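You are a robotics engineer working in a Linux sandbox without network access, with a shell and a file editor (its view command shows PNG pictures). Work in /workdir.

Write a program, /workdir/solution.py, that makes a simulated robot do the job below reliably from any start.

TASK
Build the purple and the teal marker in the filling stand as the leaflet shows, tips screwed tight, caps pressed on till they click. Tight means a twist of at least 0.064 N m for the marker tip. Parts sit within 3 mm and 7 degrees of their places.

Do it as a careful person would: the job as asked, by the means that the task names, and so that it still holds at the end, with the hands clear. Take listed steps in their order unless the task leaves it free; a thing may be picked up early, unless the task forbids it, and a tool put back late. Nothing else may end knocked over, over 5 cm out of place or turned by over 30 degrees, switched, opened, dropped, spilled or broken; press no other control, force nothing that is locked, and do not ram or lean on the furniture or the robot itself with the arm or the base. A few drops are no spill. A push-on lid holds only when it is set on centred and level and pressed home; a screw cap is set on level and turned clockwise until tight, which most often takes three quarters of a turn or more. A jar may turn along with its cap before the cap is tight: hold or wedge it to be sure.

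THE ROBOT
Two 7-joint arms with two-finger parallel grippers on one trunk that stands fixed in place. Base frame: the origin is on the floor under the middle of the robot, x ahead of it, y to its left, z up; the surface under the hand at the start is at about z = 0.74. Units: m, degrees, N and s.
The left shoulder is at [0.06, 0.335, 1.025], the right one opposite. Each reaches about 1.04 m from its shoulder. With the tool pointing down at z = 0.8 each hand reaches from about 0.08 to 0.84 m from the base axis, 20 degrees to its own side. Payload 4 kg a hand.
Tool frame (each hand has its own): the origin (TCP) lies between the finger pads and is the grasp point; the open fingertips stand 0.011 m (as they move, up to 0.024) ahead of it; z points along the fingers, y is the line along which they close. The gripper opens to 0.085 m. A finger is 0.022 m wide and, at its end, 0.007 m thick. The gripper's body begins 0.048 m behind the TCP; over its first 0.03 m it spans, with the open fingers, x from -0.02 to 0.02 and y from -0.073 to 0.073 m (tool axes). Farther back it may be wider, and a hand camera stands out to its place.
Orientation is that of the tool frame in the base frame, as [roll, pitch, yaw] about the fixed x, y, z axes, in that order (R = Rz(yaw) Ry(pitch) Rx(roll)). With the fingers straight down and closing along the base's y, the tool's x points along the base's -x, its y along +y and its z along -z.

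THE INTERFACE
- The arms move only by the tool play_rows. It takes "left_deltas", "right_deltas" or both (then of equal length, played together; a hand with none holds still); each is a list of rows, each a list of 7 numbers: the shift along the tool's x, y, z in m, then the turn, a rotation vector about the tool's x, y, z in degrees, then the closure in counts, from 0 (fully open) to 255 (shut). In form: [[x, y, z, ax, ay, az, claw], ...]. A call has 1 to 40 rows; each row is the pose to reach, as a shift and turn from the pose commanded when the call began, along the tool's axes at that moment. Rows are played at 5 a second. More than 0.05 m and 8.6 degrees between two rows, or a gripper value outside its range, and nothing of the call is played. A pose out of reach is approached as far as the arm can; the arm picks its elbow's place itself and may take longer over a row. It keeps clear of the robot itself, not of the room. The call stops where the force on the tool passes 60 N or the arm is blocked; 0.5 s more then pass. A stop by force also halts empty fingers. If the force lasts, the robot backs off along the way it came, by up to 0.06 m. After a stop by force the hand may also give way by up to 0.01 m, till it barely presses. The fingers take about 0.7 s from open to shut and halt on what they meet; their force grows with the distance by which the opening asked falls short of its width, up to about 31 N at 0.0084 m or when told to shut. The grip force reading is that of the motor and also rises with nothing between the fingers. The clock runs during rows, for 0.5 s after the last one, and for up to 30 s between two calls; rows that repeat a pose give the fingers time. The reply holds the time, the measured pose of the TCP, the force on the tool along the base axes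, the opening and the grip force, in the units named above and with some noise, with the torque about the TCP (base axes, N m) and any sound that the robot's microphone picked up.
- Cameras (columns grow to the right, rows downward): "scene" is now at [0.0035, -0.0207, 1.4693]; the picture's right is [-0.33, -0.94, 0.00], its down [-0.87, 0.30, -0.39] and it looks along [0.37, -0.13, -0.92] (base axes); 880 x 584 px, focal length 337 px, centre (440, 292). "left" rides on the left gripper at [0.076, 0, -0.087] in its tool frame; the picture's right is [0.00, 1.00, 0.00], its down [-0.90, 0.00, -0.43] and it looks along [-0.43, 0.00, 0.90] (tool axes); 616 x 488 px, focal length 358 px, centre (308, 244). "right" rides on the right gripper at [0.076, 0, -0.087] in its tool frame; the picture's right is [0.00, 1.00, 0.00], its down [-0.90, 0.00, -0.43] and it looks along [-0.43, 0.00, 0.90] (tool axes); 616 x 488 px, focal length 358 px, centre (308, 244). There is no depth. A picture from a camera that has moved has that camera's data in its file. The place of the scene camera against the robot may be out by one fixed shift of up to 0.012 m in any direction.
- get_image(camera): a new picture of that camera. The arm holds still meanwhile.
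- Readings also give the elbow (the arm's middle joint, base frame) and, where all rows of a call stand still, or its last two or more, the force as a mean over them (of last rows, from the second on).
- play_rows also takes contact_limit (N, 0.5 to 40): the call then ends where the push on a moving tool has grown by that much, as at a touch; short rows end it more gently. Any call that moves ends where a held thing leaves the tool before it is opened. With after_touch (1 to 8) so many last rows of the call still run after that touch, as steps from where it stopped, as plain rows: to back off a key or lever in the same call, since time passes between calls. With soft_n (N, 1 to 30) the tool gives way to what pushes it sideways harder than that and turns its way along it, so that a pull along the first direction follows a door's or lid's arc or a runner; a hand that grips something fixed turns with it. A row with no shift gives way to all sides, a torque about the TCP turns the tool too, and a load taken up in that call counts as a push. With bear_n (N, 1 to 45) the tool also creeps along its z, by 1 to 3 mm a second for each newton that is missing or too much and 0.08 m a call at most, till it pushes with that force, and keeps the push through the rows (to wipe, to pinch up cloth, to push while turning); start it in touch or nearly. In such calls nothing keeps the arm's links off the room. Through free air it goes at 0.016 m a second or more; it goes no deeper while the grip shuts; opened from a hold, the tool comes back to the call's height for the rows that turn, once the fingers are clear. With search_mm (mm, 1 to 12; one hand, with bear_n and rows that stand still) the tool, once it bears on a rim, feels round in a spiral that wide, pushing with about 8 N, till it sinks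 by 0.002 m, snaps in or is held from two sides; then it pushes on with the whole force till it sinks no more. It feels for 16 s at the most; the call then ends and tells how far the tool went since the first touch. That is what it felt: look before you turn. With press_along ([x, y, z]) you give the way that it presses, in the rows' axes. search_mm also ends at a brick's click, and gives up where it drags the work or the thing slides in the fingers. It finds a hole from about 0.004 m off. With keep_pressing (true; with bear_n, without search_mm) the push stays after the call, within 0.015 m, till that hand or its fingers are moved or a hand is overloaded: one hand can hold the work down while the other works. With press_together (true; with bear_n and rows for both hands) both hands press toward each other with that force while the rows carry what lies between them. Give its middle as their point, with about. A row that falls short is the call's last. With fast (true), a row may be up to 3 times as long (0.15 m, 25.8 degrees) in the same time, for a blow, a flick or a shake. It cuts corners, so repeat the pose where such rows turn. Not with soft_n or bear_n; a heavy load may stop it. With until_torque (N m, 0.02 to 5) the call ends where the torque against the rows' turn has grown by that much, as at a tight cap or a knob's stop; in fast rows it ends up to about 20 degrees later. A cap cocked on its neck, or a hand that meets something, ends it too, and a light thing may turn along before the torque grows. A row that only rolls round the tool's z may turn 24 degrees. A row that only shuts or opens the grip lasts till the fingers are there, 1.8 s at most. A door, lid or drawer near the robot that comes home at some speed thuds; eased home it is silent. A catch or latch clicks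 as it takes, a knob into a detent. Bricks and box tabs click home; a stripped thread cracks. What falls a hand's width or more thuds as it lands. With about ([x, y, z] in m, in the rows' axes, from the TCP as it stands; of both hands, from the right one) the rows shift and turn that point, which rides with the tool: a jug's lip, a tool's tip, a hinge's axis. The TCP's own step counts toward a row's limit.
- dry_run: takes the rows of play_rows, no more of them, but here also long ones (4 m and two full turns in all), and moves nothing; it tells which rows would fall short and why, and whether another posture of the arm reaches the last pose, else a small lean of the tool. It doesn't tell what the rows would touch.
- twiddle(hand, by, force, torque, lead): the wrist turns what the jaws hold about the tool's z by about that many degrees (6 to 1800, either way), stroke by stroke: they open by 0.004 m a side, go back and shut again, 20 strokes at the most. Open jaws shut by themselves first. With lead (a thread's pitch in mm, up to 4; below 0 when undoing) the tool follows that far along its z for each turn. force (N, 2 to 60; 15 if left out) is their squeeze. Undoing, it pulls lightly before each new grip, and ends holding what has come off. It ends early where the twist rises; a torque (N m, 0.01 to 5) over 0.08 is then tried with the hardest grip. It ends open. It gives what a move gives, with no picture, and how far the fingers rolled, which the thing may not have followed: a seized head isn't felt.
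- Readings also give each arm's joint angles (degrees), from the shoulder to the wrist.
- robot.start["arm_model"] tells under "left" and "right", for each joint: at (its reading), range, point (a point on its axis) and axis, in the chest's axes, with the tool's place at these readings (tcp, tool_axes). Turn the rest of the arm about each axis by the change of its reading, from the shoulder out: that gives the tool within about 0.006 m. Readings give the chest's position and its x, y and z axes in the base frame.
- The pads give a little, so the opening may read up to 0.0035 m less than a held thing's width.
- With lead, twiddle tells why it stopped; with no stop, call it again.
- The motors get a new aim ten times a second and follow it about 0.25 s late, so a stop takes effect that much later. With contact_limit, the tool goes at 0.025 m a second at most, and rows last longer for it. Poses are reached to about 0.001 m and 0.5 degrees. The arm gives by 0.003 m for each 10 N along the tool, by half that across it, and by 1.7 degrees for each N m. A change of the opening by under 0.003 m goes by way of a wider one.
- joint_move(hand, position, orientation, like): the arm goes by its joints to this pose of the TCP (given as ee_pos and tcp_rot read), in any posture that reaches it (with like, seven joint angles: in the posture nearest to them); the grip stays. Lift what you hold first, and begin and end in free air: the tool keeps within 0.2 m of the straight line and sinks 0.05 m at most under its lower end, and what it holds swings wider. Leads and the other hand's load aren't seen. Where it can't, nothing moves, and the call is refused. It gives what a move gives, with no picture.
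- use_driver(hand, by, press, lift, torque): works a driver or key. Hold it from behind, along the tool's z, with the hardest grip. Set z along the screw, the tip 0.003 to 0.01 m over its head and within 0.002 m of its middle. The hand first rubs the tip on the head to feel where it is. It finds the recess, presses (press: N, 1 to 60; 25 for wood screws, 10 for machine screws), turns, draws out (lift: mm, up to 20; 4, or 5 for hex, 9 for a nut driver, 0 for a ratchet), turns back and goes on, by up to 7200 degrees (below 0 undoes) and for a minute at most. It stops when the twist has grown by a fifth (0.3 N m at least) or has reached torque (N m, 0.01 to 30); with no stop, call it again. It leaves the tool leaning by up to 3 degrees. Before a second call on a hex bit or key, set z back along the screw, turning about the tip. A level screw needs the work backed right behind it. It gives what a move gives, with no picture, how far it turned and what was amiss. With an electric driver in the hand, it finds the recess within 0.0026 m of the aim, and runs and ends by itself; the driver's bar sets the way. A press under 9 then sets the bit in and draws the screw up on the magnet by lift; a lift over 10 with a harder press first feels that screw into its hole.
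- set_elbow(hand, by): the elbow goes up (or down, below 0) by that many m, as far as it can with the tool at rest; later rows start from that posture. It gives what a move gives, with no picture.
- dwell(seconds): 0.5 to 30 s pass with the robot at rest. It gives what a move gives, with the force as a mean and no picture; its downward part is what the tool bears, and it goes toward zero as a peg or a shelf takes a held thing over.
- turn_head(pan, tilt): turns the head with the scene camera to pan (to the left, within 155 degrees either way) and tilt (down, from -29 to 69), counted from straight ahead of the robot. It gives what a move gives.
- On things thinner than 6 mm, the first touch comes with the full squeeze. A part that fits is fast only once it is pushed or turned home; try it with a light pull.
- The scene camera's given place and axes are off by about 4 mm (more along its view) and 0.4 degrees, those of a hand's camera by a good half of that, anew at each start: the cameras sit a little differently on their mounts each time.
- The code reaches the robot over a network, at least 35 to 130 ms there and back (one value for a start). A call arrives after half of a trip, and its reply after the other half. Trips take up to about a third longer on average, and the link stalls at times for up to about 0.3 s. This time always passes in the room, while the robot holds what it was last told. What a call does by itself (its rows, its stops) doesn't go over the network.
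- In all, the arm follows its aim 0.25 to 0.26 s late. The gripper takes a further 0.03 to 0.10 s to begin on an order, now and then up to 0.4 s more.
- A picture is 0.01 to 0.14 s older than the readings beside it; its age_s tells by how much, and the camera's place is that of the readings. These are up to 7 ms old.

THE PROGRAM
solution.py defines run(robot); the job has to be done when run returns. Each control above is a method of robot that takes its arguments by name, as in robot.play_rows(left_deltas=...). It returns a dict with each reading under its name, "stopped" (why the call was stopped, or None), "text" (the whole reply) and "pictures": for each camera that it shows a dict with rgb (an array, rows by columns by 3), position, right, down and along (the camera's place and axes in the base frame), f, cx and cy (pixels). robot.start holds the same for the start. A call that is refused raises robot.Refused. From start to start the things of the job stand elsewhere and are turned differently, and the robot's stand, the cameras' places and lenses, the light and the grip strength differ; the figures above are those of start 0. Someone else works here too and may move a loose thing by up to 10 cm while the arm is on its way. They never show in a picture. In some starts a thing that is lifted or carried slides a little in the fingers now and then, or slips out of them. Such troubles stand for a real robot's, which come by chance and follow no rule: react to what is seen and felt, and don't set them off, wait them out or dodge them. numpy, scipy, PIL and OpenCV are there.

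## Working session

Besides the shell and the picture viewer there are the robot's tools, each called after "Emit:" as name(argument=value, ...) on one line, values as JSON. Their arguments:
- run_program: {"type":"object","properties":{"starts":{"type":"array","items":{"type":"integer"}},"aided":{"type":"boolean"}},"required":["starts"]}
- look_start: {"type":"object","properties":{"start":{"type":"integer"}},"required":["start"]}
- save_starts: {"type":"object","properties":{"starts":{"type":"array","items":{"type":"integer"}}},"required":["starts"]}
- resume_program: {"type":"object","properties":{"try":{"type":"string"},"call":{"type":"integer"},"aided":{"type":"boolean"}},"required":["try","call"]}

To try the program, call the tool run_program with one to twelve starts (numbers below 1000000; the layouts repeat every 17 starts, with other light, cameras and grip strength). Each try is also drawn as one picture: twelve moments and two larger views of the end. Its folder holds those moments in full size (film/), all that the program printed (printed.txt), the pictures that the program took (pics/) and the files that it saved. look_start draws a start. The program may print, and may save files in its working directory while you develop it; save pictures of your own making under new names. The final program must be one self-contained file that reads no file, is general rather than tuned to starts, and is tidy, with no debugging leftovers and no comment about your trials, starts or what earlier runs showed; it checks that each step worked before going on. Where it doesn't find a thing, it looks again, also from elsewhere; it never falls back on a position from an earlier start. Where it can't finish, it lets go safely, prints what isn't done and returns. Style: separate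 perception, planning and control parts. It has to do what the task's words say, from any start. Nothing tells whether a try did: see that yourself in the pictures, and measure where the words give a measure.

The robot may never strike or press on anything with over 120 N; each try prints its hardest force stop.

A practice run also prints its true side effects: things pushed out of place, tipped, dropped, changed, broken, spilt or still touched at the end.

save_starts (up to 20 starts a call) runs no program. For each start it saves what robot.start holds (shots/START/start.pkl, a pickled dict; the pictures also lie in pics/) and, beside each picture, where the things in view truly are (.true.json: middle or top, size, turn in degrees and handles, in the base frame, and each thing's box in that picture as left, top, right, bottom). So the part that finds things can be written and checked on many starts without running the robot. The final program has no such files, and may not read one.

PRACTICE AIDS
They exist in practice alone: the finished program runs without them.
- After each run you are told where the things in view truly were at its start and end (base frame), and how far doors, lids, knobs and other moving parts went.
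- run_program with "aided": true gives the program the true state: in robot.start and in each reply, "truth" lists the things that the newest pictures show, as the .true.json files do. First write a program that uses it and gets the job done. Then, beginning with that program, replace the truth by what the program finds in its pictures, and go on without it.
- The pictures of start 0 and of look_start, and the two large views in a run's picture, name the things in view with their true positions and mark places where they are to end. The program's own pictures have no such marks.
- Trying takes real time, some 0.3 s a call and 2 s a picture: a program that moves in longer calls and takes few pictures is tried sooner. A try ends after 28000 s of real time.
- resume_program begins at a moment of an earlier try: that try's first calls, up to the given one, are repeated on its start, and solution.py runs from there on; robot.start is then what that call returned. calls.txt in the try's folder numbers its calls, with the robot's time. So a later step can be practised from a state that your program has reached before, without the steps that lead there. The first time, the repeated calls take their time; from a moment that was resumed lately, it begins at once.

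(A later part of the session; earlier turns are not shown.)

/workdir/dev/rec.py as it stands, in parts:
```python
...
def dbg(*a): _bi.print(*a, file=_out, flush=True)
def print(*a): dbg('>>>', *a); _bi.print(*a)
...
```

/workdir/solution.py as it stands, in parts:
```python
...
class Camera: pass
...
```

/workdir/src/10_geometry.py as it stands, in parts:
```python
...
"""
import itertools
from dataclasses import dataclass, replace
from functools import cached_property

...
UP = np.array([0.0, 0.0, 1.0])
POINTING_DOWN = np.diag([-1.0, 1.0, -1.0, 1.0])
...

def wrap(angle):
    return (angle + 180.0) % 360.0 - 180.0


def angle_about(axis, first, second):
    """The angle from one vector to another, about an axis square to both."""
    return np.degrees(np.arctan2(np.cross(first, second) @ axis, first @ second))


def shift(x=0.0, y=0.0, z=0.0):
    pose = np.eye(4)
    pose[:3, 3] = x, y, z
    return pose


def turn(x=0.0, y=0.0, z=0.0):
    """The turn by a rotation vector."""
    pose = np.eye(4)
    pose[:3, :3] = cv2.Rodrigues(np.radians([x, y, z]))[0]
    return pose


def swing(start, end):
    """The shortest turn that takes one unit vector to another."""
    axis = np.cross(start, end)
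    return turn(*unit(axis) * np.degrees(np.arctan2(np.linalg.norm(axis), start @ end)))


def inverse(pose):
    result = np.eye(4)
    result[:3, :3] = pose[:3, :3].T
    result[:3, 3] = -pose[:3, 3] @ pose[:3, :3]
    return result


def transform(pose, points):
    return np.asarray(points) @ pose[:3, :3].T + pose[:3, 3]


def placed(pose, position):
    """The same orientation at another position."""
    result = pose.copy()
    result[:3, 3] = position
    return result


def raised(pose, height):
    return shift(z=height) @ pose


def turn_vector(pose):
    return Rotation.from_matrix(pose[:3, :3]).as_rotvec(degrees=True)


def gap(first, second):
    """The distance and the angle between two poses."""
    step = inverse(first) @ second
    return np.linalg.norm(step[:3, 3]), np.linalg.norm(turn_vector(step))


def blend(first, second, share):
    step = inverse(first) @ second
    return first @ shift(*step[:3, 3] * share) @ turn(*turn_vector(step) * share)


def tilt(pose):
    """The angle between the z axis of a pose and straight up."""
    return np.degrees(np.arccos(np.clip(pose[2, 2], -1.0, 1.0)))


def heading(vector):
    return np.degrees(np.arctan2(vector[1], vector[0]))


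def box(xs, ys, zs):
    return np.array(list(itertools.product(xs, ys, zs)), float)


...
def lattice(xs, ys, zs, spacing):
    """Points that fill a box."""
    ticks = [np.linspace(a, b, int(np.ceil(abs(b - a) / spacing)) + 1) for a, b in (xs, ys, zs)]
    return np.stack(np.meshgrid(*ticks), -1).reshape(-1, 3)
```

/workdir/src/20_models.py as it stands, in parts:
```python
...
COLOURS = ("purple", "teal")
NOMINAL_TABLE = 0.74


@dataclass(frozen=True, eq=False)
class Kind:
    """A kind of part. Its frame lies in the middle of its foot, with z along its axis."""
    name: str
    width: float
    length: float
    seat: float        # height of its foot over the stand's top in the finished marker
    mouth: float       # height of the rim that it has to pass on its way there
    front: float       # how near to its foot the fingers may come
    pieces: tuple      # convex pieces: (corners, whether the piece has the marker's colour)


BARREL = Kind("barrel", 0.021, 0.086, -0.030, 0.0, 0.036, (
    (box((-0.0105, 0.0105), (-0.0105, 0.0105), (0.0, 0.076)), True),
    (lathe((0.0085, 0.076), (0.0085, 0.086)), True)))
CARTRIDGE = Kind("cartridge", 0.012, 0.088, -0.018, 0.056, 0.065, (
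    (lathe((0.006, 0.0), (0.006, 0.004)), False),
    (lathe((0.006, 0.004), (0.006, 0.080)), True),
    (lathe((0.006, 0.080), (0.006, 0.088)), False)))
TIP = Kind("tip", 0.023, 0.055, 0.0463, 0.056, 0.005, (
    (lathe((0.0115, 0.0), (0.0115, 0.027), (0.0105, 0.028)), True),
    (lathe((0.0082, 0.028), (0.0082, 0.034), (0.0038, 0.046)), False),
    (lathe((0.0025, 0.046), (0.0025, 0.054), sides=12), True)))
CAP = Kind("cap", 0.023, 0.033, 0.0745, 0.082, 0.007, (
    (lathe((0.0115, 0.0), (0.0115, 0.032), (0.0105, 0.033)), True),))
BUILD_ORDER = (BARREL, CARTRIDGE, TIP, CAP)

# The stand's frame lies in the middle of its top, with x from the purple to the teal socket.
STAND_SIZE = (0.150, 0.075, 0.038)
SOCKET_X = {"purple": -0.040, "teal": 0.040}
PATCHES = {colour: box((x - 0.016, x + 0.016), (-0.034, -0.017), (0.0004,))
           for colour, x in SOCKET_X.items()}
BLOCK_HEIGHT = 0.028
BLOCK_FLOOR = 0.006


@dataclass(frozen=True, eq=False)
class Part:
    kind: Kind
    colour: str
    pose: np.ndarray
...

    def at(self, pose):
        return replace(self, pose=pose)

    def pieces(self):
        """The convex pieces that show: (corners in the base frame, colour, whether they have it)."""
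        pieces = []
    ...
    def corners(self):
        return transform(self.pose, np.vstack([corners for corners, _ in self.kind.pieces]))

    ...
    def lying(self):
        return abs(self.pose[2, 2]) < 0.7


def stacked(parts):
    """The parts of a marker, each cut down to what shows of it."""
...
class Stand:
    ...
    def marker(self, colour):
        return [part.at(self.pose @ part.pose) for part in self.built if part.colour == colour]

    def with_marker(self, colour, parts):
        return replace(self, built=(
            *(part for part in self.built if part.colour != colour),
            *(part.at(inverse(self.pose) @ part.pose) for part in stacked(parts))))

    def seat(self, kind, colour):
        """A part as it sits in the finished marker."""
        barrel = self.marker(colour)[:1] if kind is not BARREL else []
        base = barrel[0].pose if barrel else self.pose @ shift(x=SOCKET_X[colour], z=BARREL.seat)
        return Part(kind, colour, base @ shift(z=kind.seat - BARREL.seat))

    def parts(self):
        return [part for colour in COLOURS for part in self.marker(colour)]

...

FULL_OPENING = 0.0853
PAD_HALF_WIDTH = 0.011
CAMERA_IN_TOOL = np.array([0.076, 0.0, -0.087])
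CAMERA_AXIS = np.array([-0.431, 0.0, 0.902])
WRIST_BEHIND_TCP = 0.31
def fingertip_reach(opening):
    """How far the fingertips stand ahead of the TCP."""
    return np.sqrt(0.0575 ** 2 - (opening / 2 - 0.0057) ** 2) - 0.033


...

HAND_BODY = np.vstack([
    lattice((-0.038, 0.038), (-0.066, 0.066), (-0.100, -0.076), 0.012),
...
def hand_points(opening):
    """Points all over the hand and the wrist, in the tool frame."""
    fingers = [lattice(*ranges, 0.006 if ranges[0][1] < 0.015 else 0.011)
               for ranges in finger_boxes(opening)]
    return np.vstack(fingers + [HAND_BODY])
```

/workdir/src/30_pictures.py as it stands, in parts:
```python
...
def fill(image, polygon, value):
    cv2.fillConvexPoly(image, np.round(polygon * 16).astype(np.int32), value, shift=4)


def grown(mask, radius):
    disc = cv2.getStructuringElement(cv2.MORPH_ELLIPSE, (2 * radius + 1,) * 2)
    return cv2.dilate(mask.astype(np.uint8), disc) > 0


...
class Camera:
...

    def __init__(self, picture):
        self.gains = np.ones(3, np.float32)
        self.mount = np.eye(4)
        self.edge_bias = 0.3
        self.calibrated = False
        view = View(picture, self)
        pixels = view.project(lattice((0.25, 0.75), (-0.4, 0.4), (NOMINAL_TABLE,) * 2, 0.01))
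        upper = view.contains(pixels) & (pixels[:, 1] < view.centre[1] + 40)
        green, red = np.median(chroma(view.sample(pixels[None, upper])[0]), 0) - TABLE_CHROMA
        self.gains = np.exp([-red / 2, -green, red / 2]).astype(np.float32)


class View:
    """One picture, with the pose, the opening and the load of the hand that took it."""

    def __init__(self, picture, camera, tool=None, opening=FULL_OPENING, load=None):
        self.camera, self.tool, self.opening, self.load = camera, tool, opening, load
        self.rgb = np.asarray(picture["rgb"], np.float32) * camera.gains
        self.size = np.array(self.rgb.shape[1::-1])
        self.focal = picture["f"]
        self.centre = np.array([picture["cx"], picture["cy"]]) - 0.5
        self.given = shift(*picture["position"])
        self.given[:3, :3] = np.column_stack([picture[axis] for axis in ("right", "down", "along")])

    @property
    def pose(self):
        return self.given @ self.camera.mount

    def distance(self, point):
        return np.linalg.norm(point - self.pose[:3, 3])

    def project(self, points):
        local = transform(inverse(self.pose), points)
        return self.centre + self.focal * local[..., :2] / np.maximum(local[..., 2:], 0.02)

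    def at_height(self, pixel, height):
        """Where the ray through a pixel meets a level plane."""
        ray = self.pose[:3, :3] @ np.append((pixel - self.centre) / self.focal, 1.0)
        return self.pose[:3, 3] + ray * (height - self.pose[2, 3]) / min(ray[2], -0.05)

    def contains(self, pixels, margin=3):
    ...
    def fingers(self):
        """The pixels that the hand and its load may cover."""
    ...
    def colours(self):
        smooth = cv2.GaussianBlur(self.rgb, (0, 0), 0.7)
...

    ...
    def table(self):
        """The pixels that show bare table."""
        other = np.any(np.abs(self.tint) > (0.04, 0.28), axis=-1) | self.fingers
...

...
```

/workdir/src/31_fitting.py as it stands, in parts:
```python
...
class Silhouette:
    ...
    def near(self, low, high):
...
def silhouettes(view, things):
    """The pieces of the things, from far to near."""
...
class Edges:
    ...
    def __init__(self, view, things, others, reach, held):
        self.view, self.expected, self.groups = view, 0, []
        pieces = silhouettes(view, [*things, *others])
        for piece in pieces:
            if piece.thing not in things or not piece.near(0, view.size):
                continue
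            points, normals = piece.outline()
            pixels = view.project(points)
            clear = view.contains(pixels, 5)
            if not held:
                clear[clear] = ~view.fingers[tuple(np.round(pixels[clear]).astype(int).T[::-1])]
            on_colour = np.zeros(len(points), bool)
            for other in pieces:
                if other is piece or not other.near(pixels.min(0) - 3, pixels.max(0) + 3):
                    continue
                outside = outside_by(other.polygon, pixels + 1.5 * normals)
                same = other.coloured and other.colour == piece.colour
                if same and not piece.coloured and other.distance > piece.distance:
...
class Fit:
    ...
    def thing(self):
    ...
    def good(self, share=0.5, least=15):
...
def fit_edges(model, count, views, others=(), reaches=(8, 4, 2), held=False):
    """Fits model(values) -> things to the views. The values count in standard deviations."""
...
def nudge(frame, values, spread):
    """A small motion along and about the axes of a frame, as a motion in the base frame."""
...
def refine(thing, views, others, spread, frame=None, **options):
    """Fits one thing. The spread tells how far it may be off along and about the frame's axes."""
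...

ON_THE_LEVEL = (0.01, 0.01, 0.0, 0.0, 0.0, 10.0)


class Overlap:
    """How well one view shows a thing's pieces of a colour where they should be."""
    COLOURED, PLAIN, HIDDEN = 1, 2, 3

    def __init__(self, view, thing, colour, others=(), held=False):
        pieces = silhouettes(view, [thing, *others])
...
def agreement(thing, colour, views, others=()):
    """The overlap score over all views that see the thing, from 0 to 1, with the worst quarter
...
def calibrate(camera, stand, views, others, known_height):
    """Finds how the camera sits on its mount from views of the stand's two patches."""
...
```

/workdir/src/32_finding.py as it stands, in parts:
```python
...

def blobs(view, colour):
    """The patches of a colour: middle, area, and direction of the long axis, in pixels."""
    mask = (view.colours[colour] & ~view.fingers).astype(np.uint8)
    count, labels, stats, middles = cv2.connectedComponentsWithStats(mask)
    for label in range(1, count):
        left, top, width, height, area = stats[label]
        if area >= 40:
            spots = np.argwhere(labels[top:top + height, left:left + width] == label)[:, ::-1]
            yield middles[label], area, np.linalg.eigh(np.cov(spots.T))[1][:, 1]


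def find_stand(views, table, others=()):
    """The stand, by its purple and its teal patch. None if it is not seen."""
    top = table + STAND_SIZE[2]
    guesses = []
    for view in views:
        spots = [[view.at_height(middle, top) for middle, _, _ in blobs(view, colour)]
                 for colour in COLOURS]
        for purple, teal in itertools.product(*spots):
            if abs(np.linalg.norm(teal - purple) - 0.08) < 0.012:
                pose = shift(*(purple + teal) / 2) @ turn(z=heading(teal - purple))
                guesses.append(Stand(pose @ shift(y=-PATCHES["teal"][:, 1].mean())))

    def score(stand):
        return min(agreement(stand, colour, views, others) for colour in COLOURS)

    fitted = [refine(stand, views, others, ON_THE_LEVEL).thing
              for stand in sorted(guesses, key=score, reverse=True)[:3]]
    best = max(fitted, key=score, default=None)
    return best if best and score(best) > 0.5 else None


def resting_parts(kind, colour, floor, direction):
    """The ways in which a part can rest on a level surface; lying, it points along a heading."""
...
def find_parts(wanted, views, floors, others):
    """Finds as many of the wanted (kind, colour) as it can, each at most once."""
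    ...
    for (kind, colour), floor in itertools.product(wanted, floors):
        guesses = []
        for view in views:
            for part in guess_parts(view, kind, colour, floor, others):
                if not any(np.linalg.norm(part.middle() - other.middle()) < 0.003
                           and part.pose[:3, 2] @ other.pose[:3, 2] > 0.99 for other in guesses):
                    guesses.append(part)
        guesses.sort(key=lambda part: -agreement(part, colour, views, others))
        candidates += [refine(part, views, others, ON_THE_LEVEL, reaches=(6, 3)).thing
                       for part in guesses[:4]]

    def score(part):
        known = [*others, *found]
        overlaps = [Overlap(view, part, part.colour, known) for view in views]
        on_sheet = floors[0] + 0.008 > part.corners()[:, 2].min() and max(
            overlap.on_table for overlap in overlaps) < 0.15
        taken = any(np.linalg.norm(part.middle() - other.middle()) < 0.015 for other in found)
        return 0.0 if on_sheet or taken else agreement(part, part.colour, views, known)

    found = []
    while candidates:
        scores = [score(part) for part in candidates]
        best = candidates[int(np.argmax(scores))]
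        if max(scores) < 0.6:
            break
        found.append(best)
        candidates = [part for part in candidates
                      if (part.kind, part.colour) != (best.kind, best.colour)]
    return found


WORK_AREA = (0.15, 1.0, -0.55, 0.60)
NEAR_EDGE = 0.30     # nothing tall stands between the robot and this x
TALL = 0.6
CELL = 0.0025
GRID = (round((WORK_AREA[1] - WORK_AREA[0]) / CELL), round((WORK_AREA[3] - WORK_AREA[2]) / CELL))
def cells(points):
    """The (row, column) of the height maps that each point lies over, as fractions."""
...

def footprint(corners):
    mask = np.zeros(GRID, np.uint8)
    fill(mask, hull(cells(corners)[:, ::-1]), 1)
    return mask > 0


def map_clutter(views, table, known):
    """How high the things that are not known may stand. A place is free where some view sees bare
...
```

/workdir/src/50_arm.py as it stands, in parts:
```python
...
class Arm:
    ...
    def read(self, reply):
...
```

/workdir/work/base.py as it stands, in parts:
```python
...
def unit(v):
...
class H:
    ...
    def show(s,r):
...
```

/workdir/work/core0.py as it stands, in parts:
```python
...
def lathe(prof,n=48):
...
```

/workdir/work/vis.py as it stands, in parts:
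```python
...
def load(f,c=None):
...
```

View /workdir/work/a.png

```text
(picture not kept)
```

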